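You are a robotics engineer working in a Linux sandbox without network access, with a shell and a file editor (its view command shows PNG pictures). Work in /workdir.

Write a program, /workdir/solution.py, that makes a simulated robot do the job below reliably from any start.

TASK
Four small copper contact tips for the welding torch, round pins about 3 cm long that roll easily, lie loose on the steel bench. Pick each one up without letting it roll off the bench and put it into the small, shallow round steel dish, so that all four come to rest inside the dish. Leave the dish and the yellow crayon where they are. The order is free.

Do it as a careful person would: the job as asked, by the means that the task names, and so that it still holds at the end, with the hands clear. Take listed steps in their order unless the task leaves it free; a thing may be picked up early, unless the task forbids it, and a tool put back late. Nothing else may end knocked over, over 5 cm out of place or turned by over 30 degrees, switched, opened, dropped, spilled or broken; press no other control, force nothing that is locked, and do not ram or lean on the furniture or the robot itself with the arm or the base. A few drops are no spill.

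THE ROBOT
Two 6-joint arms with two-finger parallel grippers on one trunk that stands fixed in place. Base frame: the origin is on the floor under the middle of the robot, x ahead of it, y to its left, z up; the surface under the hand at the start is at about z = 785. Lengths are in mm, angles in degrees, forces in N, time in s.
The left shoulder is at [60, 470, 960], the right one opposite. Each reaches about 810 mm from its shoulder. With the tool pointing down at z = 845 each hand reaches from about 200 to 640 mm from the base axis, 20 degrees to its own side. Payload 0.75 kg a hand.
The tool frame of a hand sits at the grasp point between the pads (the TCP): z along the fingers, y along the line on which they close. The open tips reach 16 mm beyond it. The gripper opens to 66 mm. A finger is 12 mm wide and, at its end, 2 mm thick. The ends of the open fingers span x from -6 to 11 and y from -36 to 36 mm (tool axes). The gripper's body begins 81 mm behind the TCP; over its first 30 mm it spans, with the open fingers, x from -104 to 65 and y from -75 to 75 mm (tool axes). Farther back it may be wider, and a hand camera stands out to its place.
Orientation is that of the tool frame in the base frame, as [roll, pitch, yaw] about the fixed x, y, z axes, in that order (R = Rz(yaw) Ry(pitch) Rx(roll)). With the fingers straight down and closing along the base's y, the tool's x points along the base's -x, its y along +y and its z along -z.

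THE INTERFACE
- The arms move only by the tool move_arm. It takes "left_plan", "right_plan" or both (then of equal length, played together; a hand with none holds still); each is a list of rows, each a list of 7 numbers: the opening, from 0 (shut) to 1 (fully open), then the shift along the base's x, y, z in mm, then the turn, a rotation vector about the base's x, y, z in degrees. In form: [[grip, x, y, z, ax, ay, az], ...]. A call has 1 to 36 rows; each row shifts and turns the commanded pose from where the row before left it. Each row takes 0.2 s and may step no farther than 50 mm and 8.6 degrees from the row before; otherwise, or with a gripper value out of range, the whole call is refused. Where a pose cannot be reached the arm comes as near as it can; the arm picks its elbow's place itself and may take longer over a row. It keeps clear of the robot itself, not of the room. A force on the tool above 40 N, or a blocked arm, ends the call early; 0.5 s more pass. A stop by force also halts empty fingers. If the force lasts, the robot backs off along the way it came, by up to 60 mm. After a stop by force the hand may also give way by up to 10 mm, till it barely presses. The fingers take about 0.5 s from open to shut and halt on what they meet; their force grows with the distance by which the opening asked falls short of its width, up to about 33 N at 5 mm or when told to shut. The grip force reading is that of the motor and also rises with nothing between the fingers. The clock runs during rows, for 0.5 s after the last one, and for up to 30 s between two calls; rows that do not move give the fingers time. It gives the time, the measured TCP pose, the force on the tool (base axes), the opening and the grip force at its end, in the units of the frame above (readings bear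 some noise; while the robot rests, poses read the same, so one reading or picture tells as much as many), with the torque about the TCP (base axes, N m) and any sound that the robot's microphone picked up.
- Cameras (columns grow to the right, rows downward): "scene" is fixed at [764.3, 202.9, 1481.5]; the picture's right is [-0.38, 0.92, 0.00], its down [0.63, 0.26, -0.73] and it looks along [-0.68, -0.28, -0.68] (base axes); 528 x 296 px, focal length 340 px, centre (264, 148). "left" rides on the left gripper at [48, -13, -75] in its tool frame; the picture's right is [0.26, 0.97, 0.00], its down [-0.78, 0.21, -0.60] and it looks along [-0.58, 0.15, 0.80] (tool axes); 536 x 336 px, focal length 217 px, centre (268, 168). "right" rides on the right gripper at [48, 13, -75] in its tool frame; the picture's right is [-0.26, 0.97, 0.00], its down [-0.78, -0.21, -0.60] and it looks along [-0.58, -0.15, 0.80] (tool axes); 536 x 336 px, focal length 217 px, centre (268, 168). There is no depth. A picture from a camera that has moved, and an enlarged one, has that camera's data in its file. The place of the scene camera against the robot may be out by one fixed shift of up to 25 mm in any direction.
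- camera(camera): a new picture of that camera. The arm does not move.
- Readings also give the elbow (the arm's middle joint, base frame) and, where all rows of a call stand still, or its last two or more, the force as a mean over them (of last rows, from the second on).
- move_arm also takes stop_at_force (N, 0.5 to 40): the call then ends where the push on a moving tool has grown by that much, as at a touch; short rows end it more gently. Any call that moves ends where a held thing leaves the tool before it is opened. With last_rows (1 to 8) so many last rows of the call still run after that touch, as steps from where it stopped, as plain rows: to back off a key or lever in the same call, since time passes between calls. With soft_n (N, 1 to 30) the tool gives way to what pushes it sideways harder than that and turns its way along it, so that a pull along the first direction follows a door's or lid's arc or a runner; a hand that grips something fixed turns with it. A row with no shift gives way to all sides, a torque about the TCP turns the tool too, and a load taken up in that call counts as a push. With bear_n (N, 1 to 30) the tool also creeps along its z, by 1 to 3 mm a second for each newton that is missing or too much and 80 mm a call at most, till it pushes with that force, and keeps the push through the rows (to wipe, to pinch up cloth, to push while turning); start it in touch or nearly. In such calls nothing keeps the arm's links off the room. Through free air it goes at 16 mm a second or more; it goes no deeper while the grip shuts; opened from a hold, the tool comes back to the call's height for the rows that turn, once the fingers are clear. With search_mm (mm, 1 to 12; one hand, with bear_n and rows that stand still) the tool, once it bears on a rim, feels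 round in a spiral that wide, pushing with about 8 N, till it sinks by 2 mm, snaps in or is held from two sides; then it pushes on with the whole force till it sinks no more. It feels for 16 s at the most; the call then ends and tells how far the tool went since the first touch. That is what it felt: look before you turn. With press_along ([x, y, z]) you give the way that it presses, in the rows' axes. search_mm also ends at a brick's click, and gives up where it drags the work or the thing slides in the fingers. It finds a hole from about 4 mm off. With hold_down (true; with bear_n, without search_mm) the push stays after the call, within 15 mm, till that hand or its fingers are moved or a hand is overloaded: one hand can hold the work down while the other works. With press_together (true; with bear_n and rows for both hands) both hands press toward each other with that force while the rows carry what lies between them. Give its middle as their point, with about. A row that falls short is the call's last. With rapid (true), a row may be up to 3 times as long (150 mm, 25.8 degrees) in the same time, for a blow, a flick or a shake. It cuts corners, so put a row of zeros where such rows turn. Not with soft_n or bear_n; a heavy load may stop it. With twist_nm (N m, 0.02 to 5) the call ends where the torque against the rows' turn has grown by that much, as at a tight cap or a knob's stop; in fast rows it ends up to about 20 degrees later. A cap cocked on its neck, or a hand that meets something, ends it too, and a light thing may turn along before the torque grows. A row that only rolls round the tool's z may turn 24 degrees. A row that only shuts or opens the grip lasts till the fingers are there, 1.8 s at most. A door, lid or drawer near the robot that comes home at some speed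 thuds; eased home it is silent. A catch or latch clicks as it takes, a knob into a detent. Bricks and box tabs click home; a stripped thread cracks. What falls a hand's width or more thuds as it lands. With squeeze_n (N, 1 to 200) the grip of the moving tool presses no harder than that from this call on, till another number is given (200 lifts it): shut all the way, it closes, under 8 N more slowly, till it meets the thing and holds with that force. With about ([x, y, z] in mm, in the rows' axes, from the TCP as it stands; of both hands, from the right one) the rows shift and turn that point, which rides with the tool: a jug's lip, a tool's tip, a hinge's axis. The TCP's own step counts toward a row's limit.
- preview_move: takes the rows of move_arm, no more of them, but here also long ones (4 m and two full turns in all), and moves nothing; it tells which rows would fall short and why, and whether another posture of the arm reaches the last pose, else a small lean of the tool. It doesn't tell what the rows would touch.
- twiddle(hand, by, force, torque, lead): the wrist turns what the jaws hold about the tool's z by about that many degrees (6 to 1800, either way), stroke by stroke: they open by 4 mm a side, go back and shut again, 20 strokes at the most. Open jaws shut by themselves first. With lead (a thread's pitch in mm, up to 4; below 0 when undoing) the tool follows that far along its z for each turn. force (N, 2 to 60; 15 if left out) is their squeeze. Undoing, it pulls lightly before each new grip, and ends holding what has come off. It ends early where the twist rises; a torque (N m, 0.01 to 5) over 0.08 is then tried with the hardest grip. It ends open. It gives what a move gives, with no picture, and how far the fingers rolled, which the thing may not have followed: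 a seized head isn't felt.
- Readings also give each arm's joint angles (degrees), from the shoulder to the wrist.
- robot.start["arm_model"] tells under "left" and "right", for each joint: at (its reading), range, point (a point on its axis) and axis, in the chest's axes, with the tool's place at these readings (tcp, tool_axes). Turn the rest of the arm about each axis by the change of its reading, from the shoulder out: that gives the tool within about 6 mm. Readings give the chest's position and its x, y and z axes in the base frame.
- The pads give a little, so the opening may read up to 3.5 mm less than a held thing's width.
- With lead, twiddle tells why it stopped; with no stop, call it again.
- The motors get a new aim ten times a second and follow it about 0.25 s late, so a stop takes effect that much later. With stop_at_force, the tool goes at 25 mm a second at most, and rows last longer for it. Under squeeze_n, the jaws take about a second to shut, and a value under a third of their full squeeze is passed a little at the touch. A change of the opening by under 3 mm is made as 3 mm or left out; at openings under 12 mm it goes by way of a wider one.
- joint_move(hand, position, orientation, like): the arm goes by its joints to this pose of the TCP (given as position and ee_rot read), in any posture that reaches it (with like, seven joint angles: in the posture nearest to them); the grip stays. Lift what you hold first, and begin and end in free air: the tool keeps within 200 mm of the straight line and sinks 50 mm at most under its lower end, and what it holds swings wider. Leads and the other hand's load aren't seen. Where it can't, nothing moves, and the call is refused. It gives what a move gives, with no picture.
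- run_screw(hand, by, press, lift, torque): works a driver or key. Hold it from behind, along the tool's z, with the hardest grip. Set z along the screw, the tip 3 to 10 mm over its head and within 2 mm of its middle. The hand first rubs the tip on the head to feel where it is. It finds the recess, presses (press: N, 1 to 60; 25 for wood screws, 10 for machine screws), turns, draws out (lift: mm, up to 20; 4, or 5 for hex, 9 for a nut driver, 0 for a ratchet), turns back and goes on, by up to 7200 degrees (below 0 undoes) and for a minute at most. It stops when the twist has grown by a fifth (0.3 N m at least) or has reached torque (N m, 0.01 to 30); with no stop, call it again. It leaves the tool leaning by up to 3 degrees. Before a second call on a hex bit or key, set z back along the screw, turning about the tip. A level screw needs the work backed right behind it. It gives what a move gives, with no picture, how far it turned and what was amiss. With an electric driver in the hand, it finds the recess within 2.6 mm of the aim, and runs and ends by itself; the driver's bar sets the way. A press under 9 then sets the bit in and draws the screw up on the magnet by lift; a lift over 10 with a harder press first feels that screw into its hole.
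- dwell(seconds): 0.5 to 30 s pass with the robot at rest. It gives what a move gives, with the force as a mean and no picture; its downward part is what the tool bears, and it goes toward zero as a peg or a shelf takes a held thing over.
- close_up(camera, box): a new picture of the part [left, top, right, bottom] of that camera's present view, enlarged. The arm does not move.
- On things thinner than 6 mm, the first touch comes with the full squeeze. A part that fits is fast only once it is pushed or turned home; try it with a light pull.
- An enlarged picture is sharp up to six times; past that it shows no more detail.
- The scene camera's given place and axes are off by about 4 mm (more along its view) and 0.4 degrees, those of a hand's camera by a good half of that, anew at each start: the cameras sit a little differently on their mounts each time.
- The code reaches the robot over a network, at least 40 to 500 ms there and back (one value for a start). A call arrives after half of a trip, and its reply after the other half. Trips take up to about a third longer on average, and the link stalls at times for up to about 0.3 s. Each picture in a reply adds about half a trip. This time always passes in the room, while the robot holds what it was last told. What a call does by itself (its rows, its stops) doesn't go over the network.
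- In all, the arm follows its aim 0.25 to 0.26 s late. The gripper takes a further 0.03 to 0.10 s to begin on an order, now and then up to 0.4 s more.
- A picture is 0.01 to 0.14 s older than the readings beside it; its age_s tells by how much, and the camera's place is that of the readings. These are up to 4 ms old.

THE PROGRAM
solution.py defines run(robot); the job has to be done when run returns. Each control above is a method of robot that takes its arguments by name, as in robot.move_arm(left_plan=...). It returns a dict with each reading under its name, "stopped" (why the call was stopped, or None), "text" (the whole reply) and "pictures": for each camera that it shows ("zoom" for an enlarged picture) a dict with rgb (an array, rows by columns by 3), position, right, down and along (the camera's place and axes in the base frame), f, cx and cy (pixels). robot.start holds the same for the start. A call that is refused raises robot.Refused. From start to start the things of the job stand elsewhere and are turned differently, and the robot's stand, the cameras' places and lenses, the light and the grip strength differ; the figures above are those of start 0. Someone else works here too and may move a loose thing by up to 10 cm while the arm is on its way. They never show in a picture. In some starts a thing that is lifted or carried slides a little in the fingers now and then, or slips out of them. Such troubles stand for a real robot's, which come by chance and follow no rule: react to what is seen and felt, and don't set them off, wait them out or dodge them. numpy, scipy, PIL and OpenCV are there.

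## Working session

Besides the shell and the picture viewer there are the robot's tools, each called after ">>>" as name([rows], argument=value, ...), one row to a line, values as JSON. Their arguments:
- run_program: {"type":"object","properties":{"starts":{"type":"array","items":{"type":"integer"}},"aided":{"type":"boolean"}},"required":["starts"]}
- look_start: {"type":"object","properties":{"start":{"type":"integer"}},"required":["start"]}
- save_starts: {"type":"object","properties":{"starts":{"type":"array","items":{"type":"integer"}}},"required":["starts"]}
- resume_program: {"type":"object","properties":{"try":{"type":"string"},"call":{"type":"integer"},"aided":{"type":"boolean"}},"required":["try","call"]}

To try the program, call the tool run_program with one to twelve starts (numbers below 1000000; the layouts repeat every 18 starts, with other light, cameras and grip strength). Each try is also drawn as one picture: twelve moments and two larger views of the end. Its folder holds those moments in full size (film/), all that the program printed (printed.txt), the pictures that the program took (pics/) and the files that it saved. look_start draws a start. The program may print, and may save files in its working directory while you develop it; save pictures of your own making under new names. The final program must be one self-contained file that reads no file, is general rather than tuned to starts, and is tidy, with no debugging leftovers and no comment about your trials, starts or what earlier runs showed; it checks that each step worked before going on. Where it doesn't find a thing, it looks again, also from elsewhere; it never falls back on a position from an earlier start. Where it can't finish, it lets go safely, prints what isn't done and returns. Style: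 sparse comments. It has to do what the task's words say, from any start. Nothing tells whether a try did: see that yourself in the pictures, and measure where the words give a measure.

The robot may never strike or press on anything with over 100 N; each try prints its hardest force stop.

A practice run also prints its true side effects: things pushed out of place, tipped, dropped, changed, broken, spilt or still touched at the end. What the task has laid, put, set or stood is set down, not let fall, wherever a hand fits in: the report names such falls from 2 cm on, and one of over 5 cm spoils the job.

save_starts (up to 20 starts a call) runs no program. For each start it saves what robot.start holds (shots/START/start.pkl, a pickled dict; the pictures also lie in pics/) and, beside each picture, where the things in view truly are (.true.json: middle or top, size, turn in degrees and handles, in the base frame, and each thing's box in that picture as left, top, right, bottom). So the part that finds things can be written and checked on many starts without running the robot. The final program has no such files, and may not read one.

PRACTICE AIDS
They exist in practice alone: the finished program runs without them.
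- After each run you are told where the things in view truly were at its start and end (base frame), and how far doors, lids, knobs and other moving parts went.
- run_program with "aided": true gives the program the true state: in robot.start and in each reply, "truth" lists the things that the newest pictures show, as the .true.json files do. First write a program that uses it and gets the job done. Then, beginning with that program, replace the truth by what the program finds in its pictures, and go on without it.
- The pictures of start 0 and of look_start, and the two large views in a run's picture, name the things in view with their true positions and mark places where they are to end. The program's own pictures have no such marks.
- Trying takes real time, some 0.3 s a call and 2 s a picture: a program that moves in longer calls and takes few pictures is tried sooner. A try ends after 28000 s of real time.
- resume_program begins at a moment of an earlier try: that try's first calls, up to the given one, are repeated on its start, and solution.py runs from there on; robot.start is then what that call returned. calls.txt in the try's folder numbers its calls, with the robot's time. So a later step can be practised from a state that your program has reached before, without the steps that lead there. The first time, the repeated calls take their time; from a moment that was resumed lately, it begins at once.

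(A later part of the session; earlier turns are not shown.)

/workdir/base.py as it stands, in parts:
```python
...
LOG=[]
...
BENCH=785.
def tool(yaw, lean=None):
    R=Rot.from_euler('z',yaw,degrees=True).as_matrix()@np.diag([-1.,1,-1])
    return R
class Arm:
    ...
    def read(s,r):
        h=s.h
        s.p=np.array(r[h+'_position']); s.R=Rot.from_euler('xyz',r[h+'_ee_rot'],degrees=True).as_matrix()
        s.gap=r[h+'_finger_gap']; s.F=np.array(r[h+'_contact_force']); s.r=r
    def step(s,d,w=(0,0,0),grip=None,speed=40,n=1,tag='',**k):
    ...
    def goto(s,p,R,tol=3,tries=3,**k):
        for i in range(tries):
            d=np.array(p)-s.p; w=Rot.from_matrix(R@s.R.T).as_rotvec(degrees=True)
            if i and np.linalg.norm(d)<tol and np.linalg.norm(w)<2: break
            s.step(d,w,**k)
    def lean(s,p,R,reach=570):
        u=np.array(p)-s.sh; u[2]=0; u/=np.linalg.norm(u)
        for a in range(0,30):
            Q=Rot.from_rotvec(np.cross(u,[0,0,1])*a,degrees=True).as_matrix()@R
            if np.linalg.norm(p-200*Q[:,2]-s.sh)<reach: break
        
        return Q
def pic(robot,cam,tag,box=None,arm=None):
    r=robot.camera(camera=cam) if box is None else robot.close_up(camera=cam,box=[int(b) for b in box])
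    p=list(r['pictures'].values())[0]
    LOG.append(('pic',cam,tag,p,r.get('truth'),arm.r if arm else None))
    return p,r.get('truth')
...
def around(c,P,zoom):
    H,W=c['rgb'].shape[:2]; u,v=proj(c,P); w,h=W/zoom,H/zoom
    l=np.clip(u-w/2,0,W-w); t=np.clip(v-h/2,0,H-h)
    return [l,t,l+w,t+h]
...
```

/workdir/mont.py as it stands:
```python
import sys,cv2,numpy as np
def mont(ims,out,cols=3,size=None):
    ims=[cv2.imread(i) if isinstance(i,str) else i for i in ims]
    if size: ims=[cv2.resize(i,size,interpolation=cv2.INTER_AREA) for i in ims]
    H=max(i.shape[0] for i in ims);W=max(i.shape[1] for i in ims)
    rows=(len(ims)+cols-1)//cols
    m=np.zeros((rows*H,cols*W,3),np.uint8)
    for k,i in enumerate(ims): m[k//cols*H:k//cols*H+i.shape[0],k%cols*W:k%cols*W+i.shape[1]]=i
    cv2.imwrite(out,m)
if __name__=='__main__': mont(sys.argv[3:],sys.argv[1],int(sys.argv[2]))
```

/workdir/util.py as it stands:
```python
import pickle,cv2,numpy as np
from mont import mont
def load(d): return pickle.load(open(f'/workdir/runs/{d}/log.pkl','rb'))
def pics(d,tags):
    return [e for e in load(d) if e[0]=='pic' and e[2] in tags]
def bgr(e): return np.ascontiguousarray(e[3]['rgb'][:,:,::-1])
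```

>>> run_program(starts=[0,1,2,3], aided=true)

```text
start 0: the program ran to its end; ended at 111 s after 78 calls; force stops 1, the hardest at 54 N; side effects: none; picture: runs/004_start0/film.png
truly, at the start (base frame, mm): contact tip middle [382.0, 192.0, 788.0], turned 84.0 degrees; tip dish middle [292.0, -8.0, 806.0], turned -3.0 degrees; contact tip middle [377.0, 136.0, 788.0], turned -167.0 degrees; contact tip middle [314.0, -174.0, 788.0], turned -167.0 degrees; contact tip middle [330.0, -272.0, 788.0], turned -63.0 degrees; yellow marking crayon middle [395.0, 290.0, 790.0], turned -90.0 degrees; channel offcut middle [610.0, 56.0, 810.0], turned -92.0 degrees; angle bracket middle [587.0, -150.0, 804.0], turned -90.0 degrees; fillet base plate middle [570.0, -150.0, 787.0], turned -90.0 degrees; channel offcut middle [610.0, -21.0, 810.0], turned -90.0 degrees; butt joint plate middle [564.0, 290.0, 787.0], turned -90.0 degrees; butt joint plate middle [616.0, 290.0, 787.0], turned -90.0 degrees
truly, at the end (base frame, mm): contact tip middle [383.0, 193.0, 788.0], turned 84.0 degrees; tip dish middle [292.0, -8.0, 806.0], turned -3.0 degrees; contact tip middle [381.0, 131.0, 788.0], turned -168.0 degrees; contact tip middle [320.0, -167.0, 788.0], turned -168.0 degrees; contact tip middle [335.0, -270.0, 788.0], turned -65.0 degrees; yellow marking crayon middle [395.0, 290.0, 790.0], turned -90.0 degrees; butt joint plate middle [564.0, 290.0, 787.0], turned -90.0 degrees; channel offcut middle [610.0, 56.0, 810.0], turned -92.0 degrees; butt joint plate middle [616.0, 290.0, 787.0], turned -90.0 degrees; channel offcut middle [610.0, -21.0, 810.0], turned -90.0 degrees; box section offcut middle [630.0, 492.0, 812.0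], turned 0.0 degrees; fillet base plate middle [570.0, -150.0, 787.0], turned -90.0 degrees; angle bracket middle [587.0, -150.0, 804.0], turned -90.0 degrees
truly, parts that move: near clamp arm turns from 0 (shut) to 85 (open) degrees: 1.3 at the start, 1.3 to 1.3 on the way, 1.3 at the end
0 0 200 800.9 [(6.6,[0,2,12],0),(6.6,[-4,0,13],0),(6.6,[1,2,12],1),(6.6,[-4,1,13],0),(6.6,[1,2,13],1),(6.6,[-4,1,13],0)]
1 12 200 800.9 [(6.2,[-1,7,12],4),(6.2,[-2,5,13],4),(6.2,[-3,9,12],3),(6.2,[-1,5,12],4),(6.2,[-2,8,12],3),(6.2,[-2,5,12],4)]
2 0 12 800.3 [(6.6,[1,-4,12],1),(6.6,[-1,-3,12],0),(6.6,[0,-5,11],1),(6.6,[0,-2,12],0),(6.6,[0,-4,11],1),(6.6,[0,-2,12],0)]
3 12 12 806.7 [(0.0,[5,-10,73],0),'LOST']

start 1: the program ran to its end; ended at 115 s after 77 calls; force stops 1, the hardest at 40 N; side effects: none; picture: runs/004_start1/film.png
truly, at the start (base frame, mm): contact tip middle [319.0, 283.0, 788.0], turned -66.0 degrees; tip dish middle [349.0, 35.0, 806.0], turned 102.0 degrees; contact tip middle [453.0, 168.0, 788.0], turned 37.0 degrees; contact tip middle [356.0, -131.0, 788.0], turned 169.0 degrees; contact tip middle [416.0, -302.0, 788.0], turned -113.0 degrees; yellow marking crayon middle [395.0, 340.0, 790.0], turned -90.0 degrees; channel offcut middle [610.0, 106.0, 810.0], turned -92.0 degrees; fillet base plate middle [570.0, -100.0, 787.0], turned -90.0 degrees; angle bracket middle [587.0, -100.0, 804.0], turned -90.0 degrees; channel offcut middle [610.0, 29.0, 810.0], turned -90.0 degrees; butt joint plate middle [564.0, 340.0, 787.0], turned -90.0 degrees; butt joint plate middle [616.0, 340.0, 787.0], turned -90.0 degrees
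truly, at the end (base frame, mm): contact tip middle [319.0, 283.0, 788.0], turned -70.0 degrees; tip dish middle [349.0, 35.0, 806.0], turned 102.0 degrees; contact tip middle [457.0, 163.0, 788.0], turned 34.0 degrees; contact tip middle [360.0, -121.0, 788.0], turned 171.0 degrees; contact tip middle [408.0, -300.0, 788.0], turned -113.0 degrees; yellow marking crayon middle [395.0, 340.0, 790.0], turned -90.0 degrees; butt joint plate middle [564.0, 340.0, 787.0], turned -90.0 degrees; butt joint plate middle [616.0, 340.0, 787.0], turned -90.0 degrees; channel offcut middle [610.0, 106.0, 810.0], turned -92.0 degrees; channel offcut middle [610.0, 29.0, 810.0], turned -90.0 degrees; box section offcut middle [630.0, 542.0, 812.0], turned 0.0 degrees
truly, parts that move: near clamp arm turns from 0 (shut) to 85 (open) degrees: 1.3 at the start, 1.3 to 1.3 on the way, 1.3 at the end; near clamp handle turns from 0 (shut) to 60 (open) degrees: -0 at the start, -0 to -0 on the way, -0 at the end
0 0 200 812.5 [(0.0,[-3,-5,75],0),'LOST']
1 12 200 802.1 [(5.8,[1,3,16],25),(5.8,[0,1,17],26),(5.8,[1,4,17],27),(5.8,[1,1,16],26),(5.8,[2,5,17],27),(5.8,[1,1,16],26)]
2 0 12 802.3 [(6.8,[0,-3,14],2),(6.8,[-1,-1,14],2),(6.8,[0,-3,13],1),(6.8,[-1,-1,13],2),(6.8,[0,-3,13],0),(6.8,[-2,-1,13],2)]
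3 12 12 801.7 [(7.0,[1,1,12],4),(6.9,[4,2,12],4),(6.9,[0,0,13],3),(6.9,[4,2,12],4),(6.9,[0,1,13],3),(6.9,[5,2,12],4)]

start 2: the program ran to its end; ended at 117 s after 77 calls; force stops 1, the hardest at 40 N; side effects: none; picture: runs/004_start2/film.png
truly, at the start (base frame, mm): contact tip middle [458.0, 193.0, 788.0], turned -58.0 degrees; tip dish middle [349.0, -71.0, 806.0], turned 133.0 degrees; contact tip middle [414.0, 203.0, 788.0], turned 130.0 degrees; contact tip middle [494.0, -143.0, 788.0], turned 153.0 degrees; contact tip middle [301.0, -373.0, 788.0], turned 58.0 degrees; yellow marking crayon middle [395.0, 290.0, 790.0], turned -90.0 degrees; channel offcut middle [610.0, 56.0, 810.0], turned -92.0 degrees; butt joint plate middle [564.0, 290.0, 787.0], turned -90.0 degrees; channel offcut middle [610.0, -21.0, 810.0], turned -90.0 degrees; angle bracket middle [587.0, -150.0, 804.0], turned -90.0 degrees; fillet base plate middle [570.0, -150.0, 787.0], turned -90.0 degrees; butt joint plate middle [616.0, 290.0, 787.0], turned -90.0 degrees
truly, at the end (base frame, mm): contact tip middle [463.0, 192.0, 788.0], turned -56.0 degrees; tip dish middle [349.0, -71.0, 806.0], turned 133.0 degrees; contact tip middle [414.0, 203.0, 788.0], turned 130.0 degrees; contact tip middle [497.0, -145.0, 788.0], turned 154.0 degrees; contact tip middle [300.0, -372.0, 788.0], turned 59.0 degrees; yellow marking crayon middle [395.0, 290.0, 790.0], turned -90.0 degrees; butt joint plate middle [564.0, 290.0, 787.0], turned -90.0 degrees; butt joint plate middle [616.0, 290.0, 787.0], turned -90.0 degrees; channel offcut middle [610.0, 56.0, 810.0], turned -92.0 degrees; channel offcut middle [610.0, -21.0, 810.0], turned -90.0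 degrees; box section offcut middle [630.0, 492.0, 812.0], turned 0.0 degrees; angle bracket middle [587.0, -150.0, 804.0], turned -90.0 degrees; fillet base plate middle [570.0, -150.0, 787.0], turned -90.0 degrees; square tube middle [764.0, 461.0, 865.0], turned 0.0 degrees
truly, parts that move: near clamp arm turns from 0 (shut) to 85 (open) degrees: 1.3 at the start, 1.3 to 1.3 on the way, 1.3 at the end; near clamp handle turns from 0 (shut) to 60 (open) degrees: -0 at the start, -0 to -0 on the way, -0 at the end
0 0 200 801.2 [(6.6,[0,0,11],8),(6.6,[-1,0,12],8),(6.6,[-2,1,12],7),(6.6,[-1,0,12],8),(6.6,[-2,1,12],7),(6.6,[-1,0,13],8)]
1 12 200 801.9 [(5.7,[1,-1,13],30),(5.7,[1,-2,14],29),(5.7,[0,-1,13],28),(5.7,[1,-2,14],29),(5.7,[1,0,14],28),(5.7,[2,-2,13],29)]
2 0 12 801.5 [(6.6,[-3,0,13],1),(6.6,[-2,0,13],1),(6.6,[-4,-1,13],2),(6.6,[-2,1,12],1),(6.6,[-4,0,13],2),(6.6,[-3,0,13],1)]
3 12 12 808.8 [(0.0,[-8,2,76],0),'LOST']

start 3: the program ran to its end; ended at 108 s after 78 calls; force stops 0; side effects: none; picture: runs/004_start3/film.png
truly, at the start (base frame, mm): contact tip middle [361.0, 175.0, 788.0], turned -66.0 degrees; tip dish middle [344.0, 47.0, 806.0], turned -165.0 degrees; contact tip middle [417.0, 168.0, 788.0], turned 8.0 degrees; contact tip middle [363.0, -90.0, 788.0], turned -51.0 degrees; contact tip middle [335.0, -234.0, 788.0], turned 10.0 degrees; yellow marking crayon middle [395.0, 340.0, 790.0], turned -90.0 degrees; channel offcut middle [610.0, 106.0, 810.0], turned -92.0 degrees; channel offcut middle [610.0, 29.0, 810.0], turned -90.0 degrees; butt joint plate middle [564.0, 340.0, 787.0], turned -90.0 degrees; angle bracket middle [587.0, -100.0, 804.0], turned -90.0 degrees; fillet base plate middle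 [570.0, -100.0, 787.0], turned -90.0 degrees; butt joint plate middle [616.0, 340.0, 787.0], turned -90.0 degrees
truly, at the end (base frame, mm): contact tip middle [361.0, 174.0, 788.0], turned -66.0 degrees; tip dish middle [344.0, 47.0, 806.0], turned -165.0 degrees; contact tip middle [423.0, 162.0, 788.0], turned 8.0 degrees; contact tip middle [363.0, -90.0, 788.0], turned -51.0 degrees; contact tip middle [339.0, -235.0, 788.0], turned 3.0 degrees; yellow marking crayon middle [395.0, 340.0, 790.0], turned -90.0 degrees; channel offcut middle [610.0, 106.0, 810.0], turned -92.0 degrees; butt joint plate middle [564.0, 340.0, 787.0], turned -90.0 degrees; channel offcut middle [610.0, 29.0, 810.0], turned -90.0 degrees; butt joint plate middle [616.0, 340.0, 787.0], turned -90.0 degrees; fillet base plate middle [570.0, -100.0, 787.0], turned -90.0 degrees; angle bracket middle [587.0, -100.0, 804.0], turned -90.0 degrees
truly, parts that move: near clamp arm turns from 0 (shut) to 85 (open) degrees: 1.3 at the start, 1.3 to 1.3 on the way, 1.3 at the end
0 0 200 800.1 [(6.4,[2,-4,10],6),(6.4,[2,-2,11],5),(6.4,[1,-3,11],5),(6.4,[2,-2,12],5),(6.4,[2,-3,11],5),(6.4,[1,-2,12],5)]
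1 12 200 814.7 [(0.0,[0,7,75],0),'LOST']
2 0 12 800.8 [(6.1,[-1,-2,15],32),(6.1,[-2,0,15],32),(6.1,[-2,-2,15],31),(6.1,[-2,0,16],31),(6.1,[-2,-2,15],30),(6.1,[-2,0,15],31)]
3 12 12 804.5 [(6.2,[0,-2,15],30),(6.2,[1,-2,16],30),(6.2,[0,-2,15],29),(6.2,[2,-2,15],30),(6.2,[0,-3,15],30),(6.2,[2,-1,16],30)]
```

```bash
cd /workdir; for i in 0 1 3; do grep -E "low|touch|press|shut|above" runs/004_start$i/dbg.txt | cut -c1-175 | sed 's/stopped in//; s/the force on the tool//' | cut -c1-135; echo; done; grep -h -v "changed by" runs/004*/dbg.txt | grep stopped
```

```text
r low 7.4 d [   8.2    5.6 -105.1] p [ 335.5 -268.8  830.8] [179.1, 0.0, 116.9] F [3.  2.3 5.1] gap 23.8 
r low 8.4 d [-5.5 -3.2 -4.8] p [ 330.4 -272.5  824.9] [179.7, 0.1, 116.9] F [3.7 2.5 5.2] gap 23.8 
r touch 10.5 d [  0.   0. -45.] p [ 329.9 -273.1  800.9] [179.8, 0.2, 116.9] F [2.2 0.2 2.6] gap 24.2  row 7 (right hand):  changed by 
r shut 12.1 d [0. 0. 0.] p [ 329.5 -272.9  800.9] [179.8, 0.1, 116.9] F [2.3 1.8 0.8] gap 6.6 
r touch 27.9 d [  0.   0. -80.] p [ 333.6 -271.   800.8] [178.9, 0.0, 116.8] F [-1.8 -1.1  1. ] gap 6.6  row 15 (right hand):  changed 
r low 35.9 d [  -2.1    1.4 -113.7] p [ 316.2 -169.6  831.4] [179.7, 0.3, -166.4] F [3.1 1.9 5.4] gap 24.6 
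r low 36.9 d [-2.2 -4.4 -5.4] p [ 313.  -173.2  825.4] [179.8, 0.2, -166.7] F [2.3 3.5 5.6] gap 24.6 
r touch 39.1 d [  0.   0. -45.] p [ 313.3 -173.7  800.7] [179.8, 0.2, -166.8] F [-0.7 -1.4  1.2] gap 24.6  row 7 (right hand):  changed
r press 40.3 d [  0.   0. -12.] p [ 313.5 -173.2  800.7] [179.7, 0.4, -166.8] F [-3.9 -3.8 26. ] gap 25.7 
r shut 41.3 d [0. 0. 0.] p [ 316.5 -176.8  800.9] [179.6, 0.8, -166.9] F [-1.8 -0.6 -2. ] gap 13.7  row 1 (right hand):  passed its lim
r touch 57.9 d [  0.   0. -80.] p [ 319.4 -175.2  800.7] [179.1, 1.6, -166.9] F [ 0.2 -0.2  1. ] gap 6.2  row 16 (right hand):  changed
l low 67.8 d [   5.5   -6.  -101.8] p [380.8 131.2 830.7] [-179.2, 0.3, -167.0] F [ 2.6 -1.9  4.9] gap 24.2 
l low 68.8 d [-3.8  4.8 -4.7] p [376.9 135.8 824.8] [-179.9, 0.0, -167.1] F [ 3.8 -2.1  5.5] gap 24.2 
l touch 71.0 d [  0.   0. -45.] p [376.7 136.2 800.1] [-179.9, 0.0, -167.0] F [-1.7  2.6 -0.4] gap 23.8  row 7 (left hand):  changed by
l shut 73.5 d [0. 0. 0.] p [376.5 136.6 800.3] [179.9, 0.0, -167.1] F [-3.3  4.7 -0.3] gap 6.6 
l touch 89.3 d [  0.   0. -80.] p [380.6 133.1 799.8] [-178.9, 0.6, -167.0] F [-2.1  2.3 -1.5] gap 6.6  row 16 (left hand):  changed by
l low 97.3 d [  -3.4    5.6 -113.1] p [382.5 193.6 843.6] [-178.2, -0.8, -95.8] F [ 2.1 -2.4  4.6] gap 23.8 
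l low 98.2 d [ -0.5  -1.6 -17.6] p [377.7 196.1 821.6] [179.5, 0.4, -95.8] F [-12.4   8.1   2.9] gap 23.8 
l touch 99.9 d [  0.   0. -45.] p [377.9 195.6 811.1] [179.2, 0.5, -95.8] F [-4.2  2.4 -3. ] gap 23.8  row 4 (left hand):  changed by a
l press 101.2 d [  0.   0. -12.] p [381.1 193.  809.4] [-179.9, -0.1, -95.9] F [0.7 0.  5.7] gap 23.8 
l shut 103.5 d [0. 0. 0.] p [380.3 194.  806.7] [179.6, 0.0, -95.8] F [ 0.8 -0.1  5.2] gap 0.0 
l touch 106.9 d [  0.   0. -80.] p [378.7 195.2 862.6] [178.5, 0.8, -95.9] F [ 0.1 -1.   0.4] gap 0.0  row 3 (left hand):  changed by a

r low 7.9 d [   8.7    9.5 -105.4] p [ 416.8 -301.9  827.7] [-179.6, 0.7, -112.9] F [4.1 0.7 5.5] gap 24.1 
r touch 9.6 d [  0.   0. -45.] p [ 416.6 -301.2  812.3] [-179.9, 0.3, -112.9] F [ 4.8  2.6 -4.5] gap 24.1  row 5 (right hand):  changed
r shut 11.2 d [0. 0. 0.] p [ 414.8 -301.8  812.5] [179.8, -0.1, -112.9] F [ 3.3  0.4 -4.5] gap 0.0 
r touch 17.2 d [  0.   0. -80.] p [ 422.  -299.1  808. ] [-179.1, 1.2, -113.0] F [-1.8 -1.3 -0.7] gap 0.0  row 16 (right hand):  change
r low 25.3 d [  -3.8   -0.2 -118.4] p [ 356.9 -130.   828.7] [-179.9, 0.6, 168.7] F [2.3 2.6 5.5] gap 24.0 
r low 26.3 d [-0.9 -1.  -2.7] p [ 357.  -130.   825.6] [179.7, -0.2, 169.2] F [1.  1.7 5.3] gap 24.0 
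r touch 28.5 d [  0.   0. -45.] p [ 358.  -128.8  802.3] [179.6, -0.3, 169.1] F [-0.8  0.   0.2] gap 24.2  row 7 (right hand):  changed
r press 29.7 d [  0.   0. -12.] p [ 358.4 -128.2  802.2] [179.3, -0.2, 169.1] F [-5.6 -6.6 20.2] gap 25.5 
r shut 30.7 d [0. 0. 0.] p [ 358.6 -128.8  802.1] [179.4, -0.3, 169.2] F [-4.2 -3.1 -0.5] gap 7.7  row 1 (right hand):  passed its limi
r touch 47.3 d [  0.   0. -80.] p [ 361.  -125.6  805.3] [178.6, 0.3, 169.0] F [-2.9 -1.2  1.2] gap 5.8  row 16 (right hand):  changed 
l low 57.4 d [   5.8   -3.6 -102.4] p [455.7 166.9 830.7] [-179.8, 0.0, -142.7] F [ 4.  -2.2  4.9] gap 24.1 
l low 58.3 d [-2.7  1.1 -4.7] p [454.1 167.6 824. ] [-179.6, 0.0, -142.7] F [ 3.4 -3.1  5.8] gap 24.1 
l touch 60.4 d [  0.   0. -45.] p [454.  167.7 802.3] [-179.6, 0.0, -142.7] F [-5.7  5.3 -1. ] gap 23.9  row 7 (left hand):  changed by
l shut 62.9 d [0. 0. 0.] p [453.9 167.8 802.3] [-179.6, 0.0, -142.7] F [ 2.4 -1.   0.1] gap 6.8 
l touch 78.8 d [  0.   0. -80.] p [456.6 165.6 802.3] [-178.4, 0.1, -142.6] F [-3.3  3.6  1.2] gap 6.8  row 16 (left hand):  changed by
l low 87.5 d [  -4.8    5.7 -122.2] p [317.1 285.9 839.3] [179.5, 1.5, 113.8] F [ 3.6 -1.4  5.9] gap 23.8 
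l low 88.5 d [  1.9  -2.9 -13.3] p [314.7 286.9 821. ] [-179.8, -0.9, 113.8] F [-8.9  8.1  2.4] gap 23.8 
l touch 90.4 d [  0.   0. -45.] p [316.6 285.1 806.2] [-179.7, -0.9, 113.7] F [-0.8 -0.5 -4.4] gap 23.8  row 5 (left hand):  changed by
l press 91.6 d [  0.   0. -12.] p [319.6 283.  802.1] [179.7, 0.0, 113.7] F [ 0.8  1.  11.3] gap 23.8 
l shut 94.5 d [0. 0. 0.] p [316.8 281.8 801.7] [179.9, -0.2, 113.6] F [-2.3 -2.9 10.8] gap 7.0 
l touch 111.0 d [  0.   0. -80.] p [319.7 282.8 801.6] [179.5, -0.1, 113.8] F [ 3.5 -2.   3.3] gap 7.0  row 16 (left hand):  changed by

r low 7.2 d [   6.2    9.  -105.7] p [ 340.5 -231.7  832.5] [179.4, 0.6, -170.0] F [3.6 2.6 6.3] gap 23.9 
r low 8.1 d [-5.5 -2.3 -6.5] p [ 335.1 -232.4  824.7] [180.0, 0.3, -169.5] F [4.3 1.5 6. ] gap 23.9 
r touch 10.3 d [  0.   0. -45.] p [ 335.  -230.6  800. ] [-180.0, 0.3, -169.7] F [-0.8 -0.1  1.5] gap 24.0  row 7 (right hand):  change
r shut 11.9 d [0. 0. 0.] p [ 335.  -230.8  800.1] [-180.0, 0.3, -169.7] F [-0.4 -0.5  0.8] gap 6.4 
r touch 27.2 d [  0.   0. -80.] p [ 338.8 -227.   802.4] [179.4, 1.1, -169.6] F [-2.2  0.4  0.7] gap 5.8  row 15 (right hand):  changed
r low 34.8 d [  -4.1    0.  -116.5] p [362.3 -86.6 830.8] [179.3, 0.1, 129.1] F [2.5 4.2 5.3] gap 23.8 
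r low 35.8 d [ 0.7 -3.4 -4.8] p [363.1 -89.5 824.7] [179.9, -0.3, 128.7] F [1.8 3.4 5.7] gap 23.8 
r touch 37.3 d [  0.   0. -45.] p [362.3 -89.8 815.1] [-179.8, -0.3, 128.7] F [ 3.5  4.4 -2.4] gap 23.8  row 4 (right hand):  changed b
r press 38.4 d [  0.   0. -12.] p [364.5 -87.2 815.1] [179.2, -0.5, 128.8] F [2.1 2.7 4.5] gap 23.8 
r shut 40.0 d [0. 0. 0.] p [364.3 -87.5 814.7] [179.2, -0.5, 128.8] F [3.4 3.  4.1] gap 0.0 
r touch 43.4 d [  0.   0. -80.] p [362.2 -89.6 864.3] [-179.4, -0.3, 128.9] F [-0.8 -1.7 -0.9] gap 0.0  row 4 (right hand):  changed by
l low 53.3 d [   5.8   -7.  -101.1] p [422.1 166.  832.1] [-179.5, 0.3, -171.8] F [ 3.2 -2.2  5.2] gap 24.1 
l low 54.3 d [-5.1  2.  -6.1] p [417.5 168.2 824.6] [-179.9, 0.0, -171.8] F [ 2.7 -1.6  5.8] gap 24.1 
l touch 56.4 d [  0.   0. -45.] p [415.5 167.4 800.6] [180.0, -0.1, -171.7] F [-7.1  7.1 -0.8] gap 24.1  row 7 (left hand):  changed by
l shut 58.8 d [0. 0. 0.] p [416.3 167.9 800.8] [180.0, 0.1, -171.6] F [ 4.7 -3.  -0.3] gap 6.8 
l touch 74.1 d [  0.   0. -80.] p [420.8 165.1 803.5] [-178.8, 0.8, -171.7] F [ 1.7 -1.2  0.9] gap 6.1  row 15 (left hand):  changed by
l low 82.0 d [  -5.3    0.8 -113.8] p [359.2 175.8 843.3] [179.6, 1.4, 113.4] F [ 1.4 -0.9  4.6] gap 24.1 
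l low 83.0 d [  1.8  -0.8 -17.3] p [357.8 177.1 822. ] [-179.7, -0.4, 113.9] F [-8.4 10.4  2.4] gap 24.1 
l touch 84.7 d [  0.   0. -45.] p [358.8 176.1 807.5] [-179.7, -0.6, 113.9] F [-0.8  0.  -3.9] gap 24.1  row 5 (left hand):  changed by
l press 85.8 d [  0.   0. -12.] p [361.2 173.8 806.1] [179.9, 0.4, 113.9] F [ 2.1 -2.7  5.5] gap 24.1 
l shut 88.2 d [0. 0. 0.] p [360.9 174.7 804.5] [180.0, 0.2, 113.9] F [-0.6  1.   6. ] gap 6.2 
l touch 104.2 d [  0.   0. -80.] p [361.  172.9 802.9] [179.7, 0.2, 114.0] F [-1.1  1.3 -2. ] gap 6.2  row 16 (left hand):  changed by 

r shut 41.3 d [0. 0. 0.] p [ 316.5 -176.8  800.9] [179.6, 0.8, -166.9] F [-1.8 -0.6 -2. ] gap 13.7 stopped in row 1 (right hand): the force on the tool passed its limit at 54 N (the reading
r shut 30.7 d [0. 0. 0.] p [ 358.6 -128.8  802.1] [179.4, -0.3, 169.2] F [-4.2 -3.1 -0.5] gap 7.7 stopped in row 1 (right hand): the force on the tool passed its limit at 40 N (the reading
r shut 44.0 d [0. 0. 0.] p [ 496.8 -143.2  801.9] [179.2, 0.1, 152.8] F [0.  0.6 0.6] gap 5.7 stopped in row 1 (right hand): the force on the tool passed its limit at 40 N (the reading
```

```bash
cd /workdir; python3 -c "
from util import *
ims=[]
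for i in range(4):
    L=load(f'004_start{i}'); prev=None
    for e in L:
        if e[0]=='pic' and prev[2]=='lift': ims.append(bgr(e))
        prev=e
        if e[0]=='move' and e[5]['stopped'] and 'limit' in e[5]['stopped'] and i==0: print(e[5]['stopped'])
mont(ims,'pics/a.png',4,(402,252))
"; grep -E "^l" runs/004_start3/dbg.txt | head -12 | cut -c1-150
```

```text
stopped in row 1 (right hand): the force on the tool passed its limit at 54 N (the readings are from after the stop); the commanded pose is now the measured one
l park 1.9 d [-98.2 196.1  37.3] p [ 231.2  327.  1084.1] [-179.5, 0.4, -179.8] F [ 6.9 -7.8  5. ] gap 66.0 
l high 52.0 d [ 185.8 -159.  -153.1] p [411.2 175.  927.1] [179.3, -0.6, -172.0] F [-11.4   9.9  -0.5] gap 24.1 
l low 53.3 d [   5.8   -7.  -101.1] p [422.1 166.  832.1] [-179.5, 0.3, -171.8] F [ 3.2 -2.2  5.2] gap 24.1 
l low 54.3 d [-5.1  2.  -6.1] p [417.5 168.2 824.6] [-179.9, 0.0, -171.8] F [ 2.7 -1.6  5.8] gap 24.1 
l touch 56.4 d [  0.   0. -45.] p [415.5 167.4 800.6] [180.0, -0.1, -171.7] F [-7.1  7.1 -0.8] gap 24.1 stopped in row 7 (left hand): the force on the
l shut 58.8 d [0. 0. 0.] p [416.3 167.9 800.8] [180.0, 0.1, -171.6] F [ 4.7 -3.  -0.3] gap 6.8 
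l lift 60.1 d [ 0.  0. 60.] p [414.7 169.1 846.9] [178.9, -0.9, -171.6] F [ 0.9  1.3 -8.3] gap 6.1 
l carry 61.8 d [  0. 100.   0.] p [417.1 265.6 856.9] [179.5, -0.6, -171.7] F [13.8 -7.6 -3.6] gap 6.1 
l carry 63.5 d [   0. -100.    0.] p [417.9 169.1 865.8] [-179.4, 0.5, -171.8] F [-11.3  10.4   0.9] gap 6.1 
l carry 65.2 d [  0. 100.   0.] p [417.1 264.  855.6] [179.7, -0.8, -171.7] F [13.5 -9.2 -3.3] gap 6.1 
l carry 66.9 d [   0. -100.    0.] p [417.4 169.8 864.9] [-179.3, 0.4, -171.7] F [-11.5  10.4  -1. ] gap 6.1 
l carry 68.6 d [  0. 100.   0.] p [416.  265.7 853.8] [179.7, -0.8, -171.7] F [14.2 -8.8 -3.9] gap 6.1 
```

View /workdir/pics/a.png

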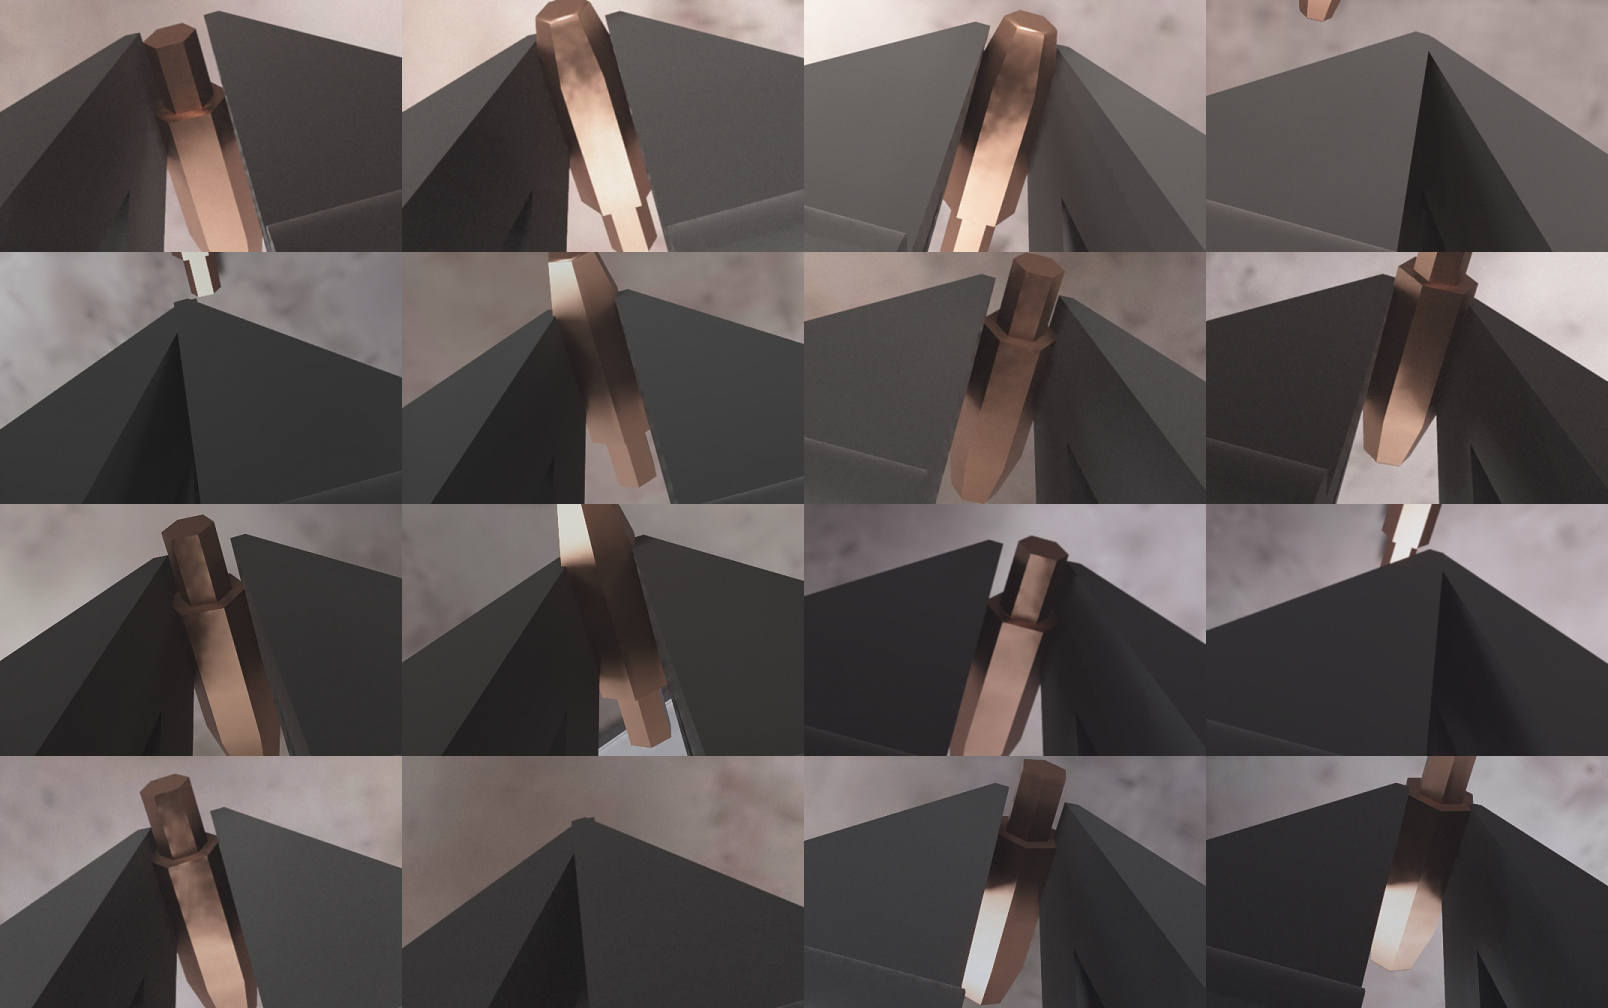

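```bash
cd /workdir; cat >> util.py <<'EOF'
def proj(c,P):
    d=np.asarray(P,float)-c['position']; z=d@c['along']
    return np.stack([c['cx']+c['f']*(d@c['right'])/z,c['cy']+c['f']*(d@c['down'])/z],-1)
def ortho(c,x0,x1,y0,y1,res,z):
    X,Y=np.meshgrid(np.arange(x0,x1,res),np.arange(y0,y1,res),indexing='ij')
    uv=(proj(c,np.dstack([X,Y,np.full_like(X,z)]))-0.5).astype(np.float32)
    return cv2.remap(c['rgb'],uv[...,0],uv[...,1],cv2.INTER_LINEAR)
EOF
python3 -c "
from util import *
ims=[]
for i in range(3):
    o=0
    for e in pics(f'003_start{i}',['tile']): o=np.maximum(o,ortho(e[3],190.,580,-470.,430,1.,788.5))
    f=o.astype(np.float32)
    a=f[...,0]-f[...,2]; a=a-cv2.medianBlur(np.clip(a+100,0,255).astype(np.uint8),31)+100
    g=np.clip(a*4+60,0,255).astype(np.uint8)
    ims+=[o[...,::-1],cv2.cvtColor(g,cv2.COLOR_GRAY2BGR)]
mont(ims,'pics/a.png',2)
"
```

```text
(no output)
```

View /workdir/pics/a.png

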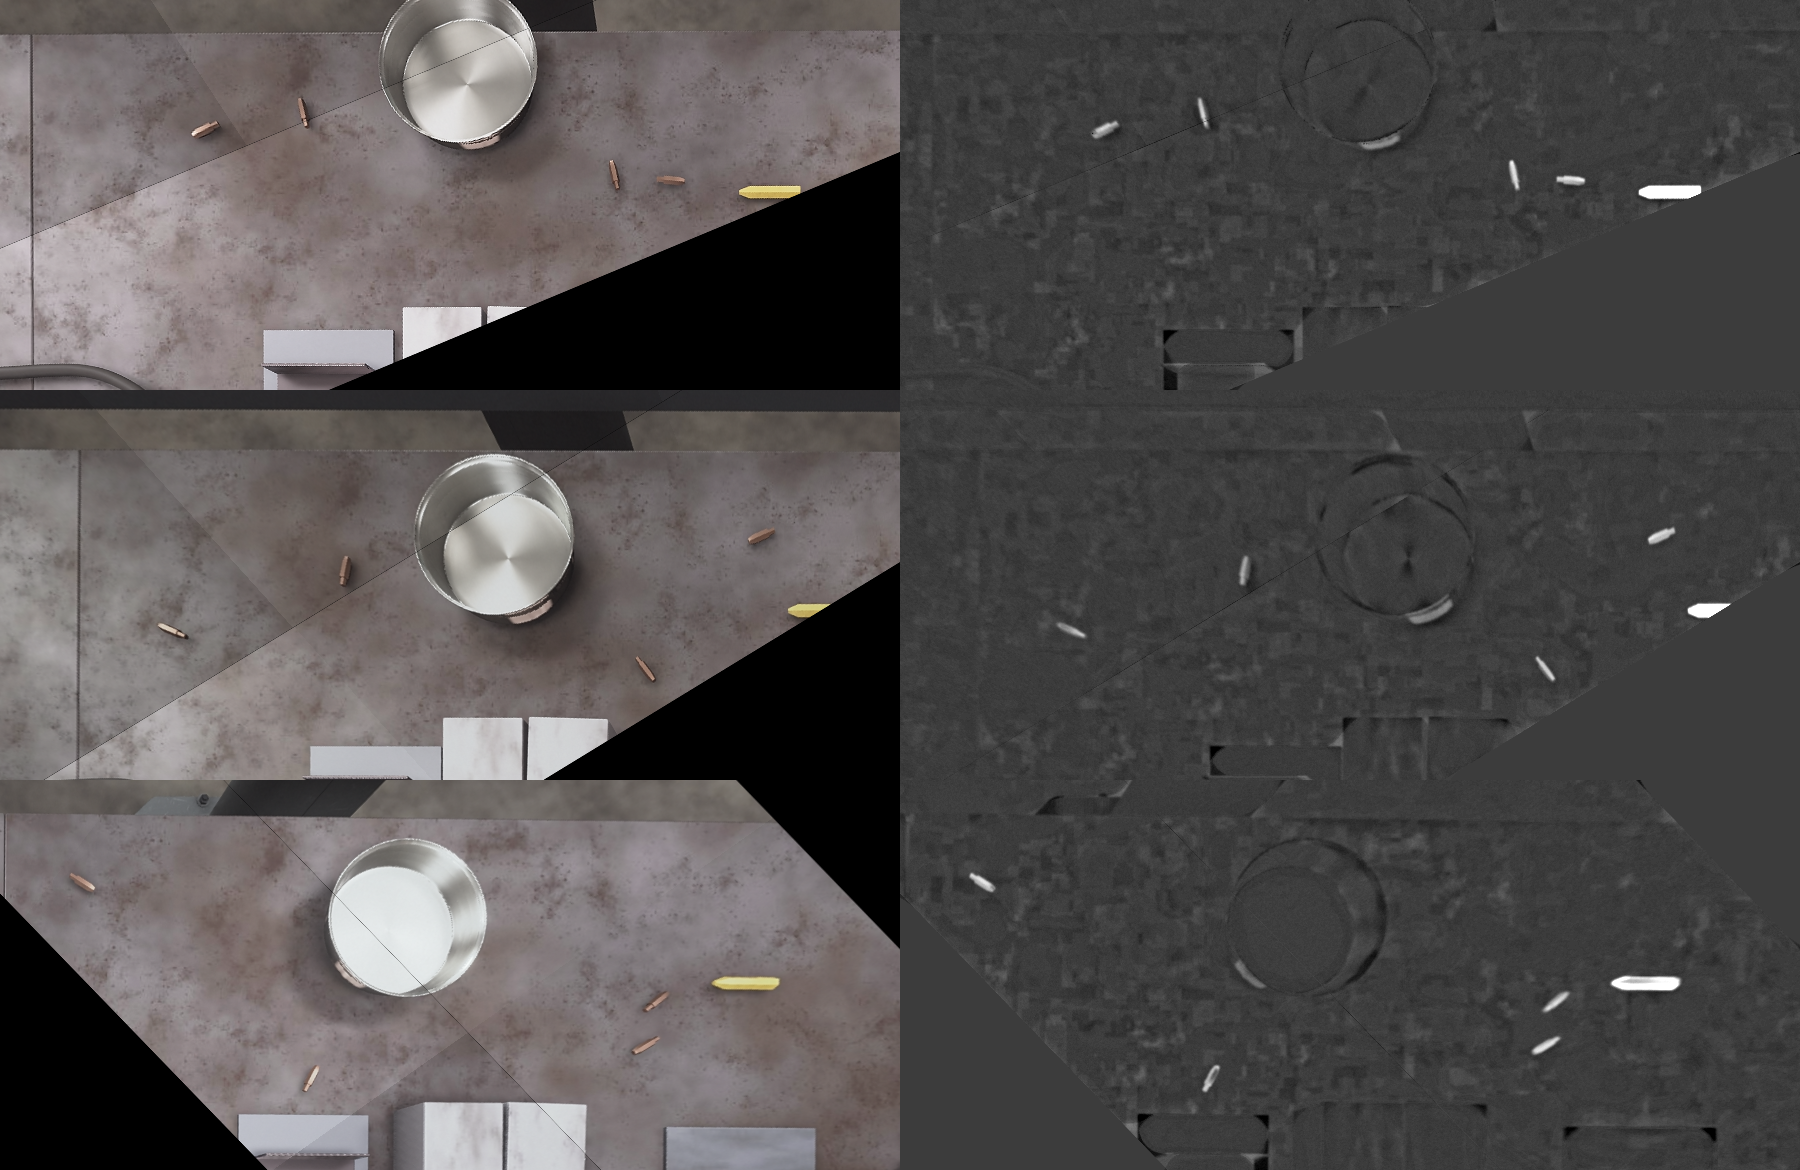

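```bash
cd /workdir; python3 -c "
from util import *
ims=[]
for i in range(3):
  for e in pics(f'003_start{i}',['high','mid','low','touch']):
    p=e[5][e[1]+'_position']
    o=ortho(e[3],p[0]-30,p[0]+30,p[1]-30,p[1]+30,.5,788.5)
    f=cv2.GaussianBlur(o.astype(np.float32),(0,0),.8)
    a=np.log((f[...,0]+8)/(f[...,2]+8))*200
    a=a-cv2.medianBlur(np.clip(a+100,0,255).astype(np.uint8),61)+100
    g=np.clip(a*2.5+60,0,255).astype(np.uint8)
    ims+=[o[...,::-1],cv2.cvtColor(g,cv2.COLOR_GRAY2BGR)]
mont(ims,'pics/a.png',16,(100,100))
"
```

```text
(no output)
```

View /workdir/pics/a.png

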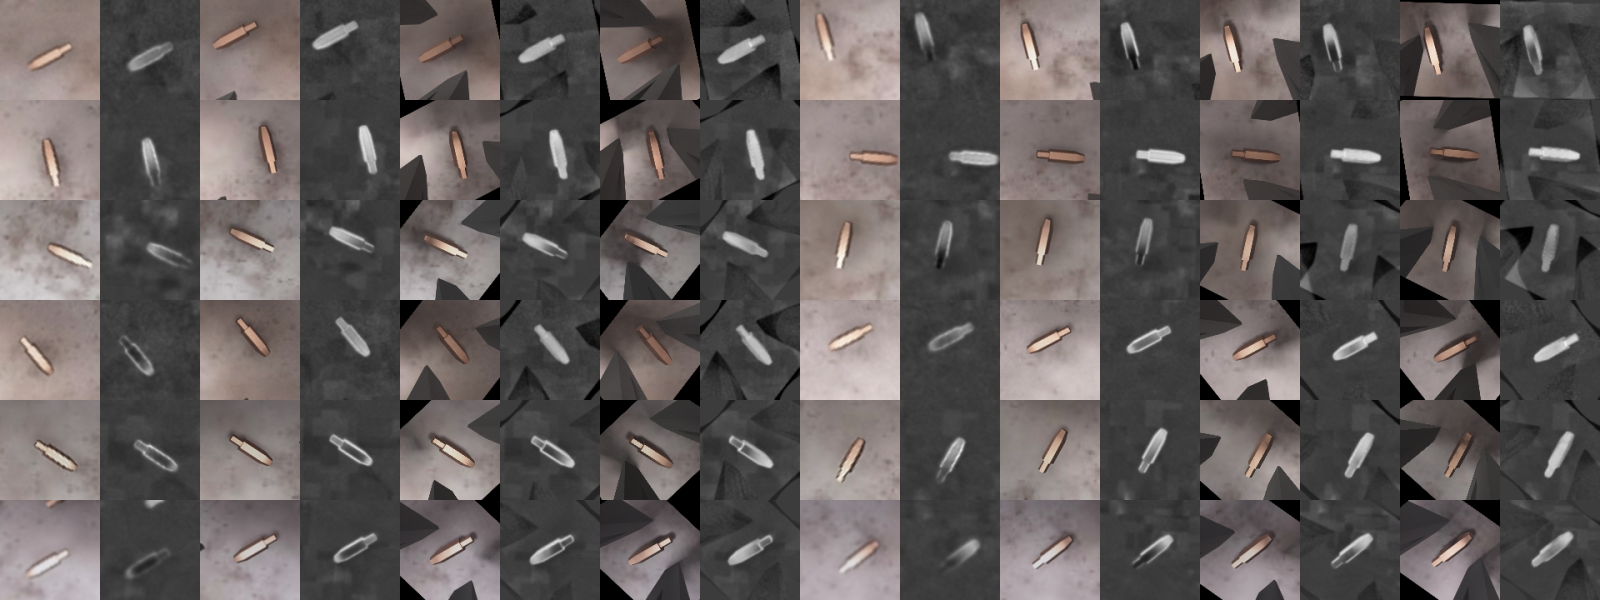

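```bash
cd /workdir; python3 - <<'EOF'
base=open('base.py').read()
open('solution.py','w').write(base+'''
def work(robot):
    s=robot.start
    LOG.append(('start',s))
    A={h:Arm(robot,h) for h in('left','right')}
    T=s['truth']
    pins=[t for t in T if t['name']=='contact tip']
    dish=np.array([t for t in T if t['name']=='tip dish'][0]['centre'])
    sc=s['pictures']['scene']
    def park(a):
        a.goto([230,np.sign(a.sh[1])*330,1080],tool(0),tries=1,tag='park',grip=66)
    for a in A.values(): park(a)
    for v in (98,197):
        for u in (0,176,352): pic(robot,'scene','tile',[u,v,u+176,v+99])
    for k,t in enumerate(sorted(pins,key=lambda t:t['centre'][1])):
        c=np.array(t['centre'])
        a=min(A.values(),key=lambda a:np.linalg.norm(a.sh-c))
        if k and a is not last: park(last)
        last=a
        yaw=(t['yaw']+90)%180-90
        R=tool(yaw)
        a.goto([c[0],c[1],BENCH+16+130],R,tries=1,tag='high',grip=26)
        cam,tr=pic(robot,a.h,'high',arm=a)
        now=[x for x in tr if x['name']=='contact tip']
        if now:
            t2=min(now,key=lambda x:np.linalg.norm(x['centre']-c)); 
            if np.linalg.norm(t2['centre']-c)>3: print('MOVED',c,t2['centre'])
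            c=np.array(t2['centre']); yaw=(t2['yaw']+90)%180-90; R=tool(yaw)
        c=c-R[:,0]*[4,7,4,7][k]
        a.goto([c[0],c[1],BENCH+16+60],R,tries=1,tag='mid')
        a.goto([c[0],c[1],BENCH+16+28],R,tries=1,tag='low')
        a.goto([c[0],c[1],BENCH+16+10],R,tries=1,tag='lower',speed=8)
        pic(robot,a.h,'low',box=[179,56,357,168],arm=a)
        if k<2:
            a.step([0,0,0],n=4,bear_n=2,tag='bear')
            a.step([0,0,0],n=2,bear_n=2,tag='bear')
        else:
            z=a.p[2]; stall=0
            for i in range(15):
                a.step([0,0,-2],tag='inch')
                stall=stall+1 if z-a.p[2]<0.6 else 0
                z=a.p[2]
                if stall>=2 and a.F[2]>8: break
        pic(robot,a.h,'touch',box=[179,76,357,188],arm=a)
        a.step([0,0,0],grip=0,n=3,tag='shut',squeeze_n=200 if k%2 else 15)
        a.step([0,0,85],speed=20,tag='lift')
        pic(robot,a.h,'held',box=[179,76,357,188],arm=a)
        d=dish+np.array([[15,0,0],[-15,0,0],[15,0,0],[-15,0,0]][k])+np.array([0,np.sign(a.sh[1])*15,0])
        d[2]=BENCH+16+25
        R=a.lean(d,R)
        a.goto([d[0],d[1],BENCH+16+70],R,tries=1,tag='over')
        cam,tr=pic(robot,a.h,'over',arm=a)
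        for x in tr:
            if x['name']=='tip dish' and np.linalg.norm(x['centre']-dish)>4:
                print('DISH MOVED',dish,x['centre']); d[:2]+=(x['centre']-dish)[:2]; dish=np.array(x['centre'])
                R=a.lean(d,tool(yaw)); a.goto([d[0],d[1],BENCH+16+70],R,tries=1,tag='over')
        a.goto([d[0],d[1],BENCH+16+40],R,tries=1,tag='in')
        a.goto([d[0],d[1],BENCH+16+23],R,tries=1,tag='in',speed=8)
        if a.gap<2: print('LOST',k)
        else:
            a.step([0,0,0],n=4,bear_n=2,tag='bear2')
            a.step([0,0,0],n=2,bear_n=2,tag='bear2')
        a.step([0,0,0],grip=18,n=4,tag='open')
        a.step([0,0,130],speed=20,tag='up')
        pic(robot,a.h,'after',arm=a)
    park(last)
    pic(robot,'scene','dish',around(sc,dish,4))
''')
EOF
cp solution.py aided2.py
```

```text
(no output)
```

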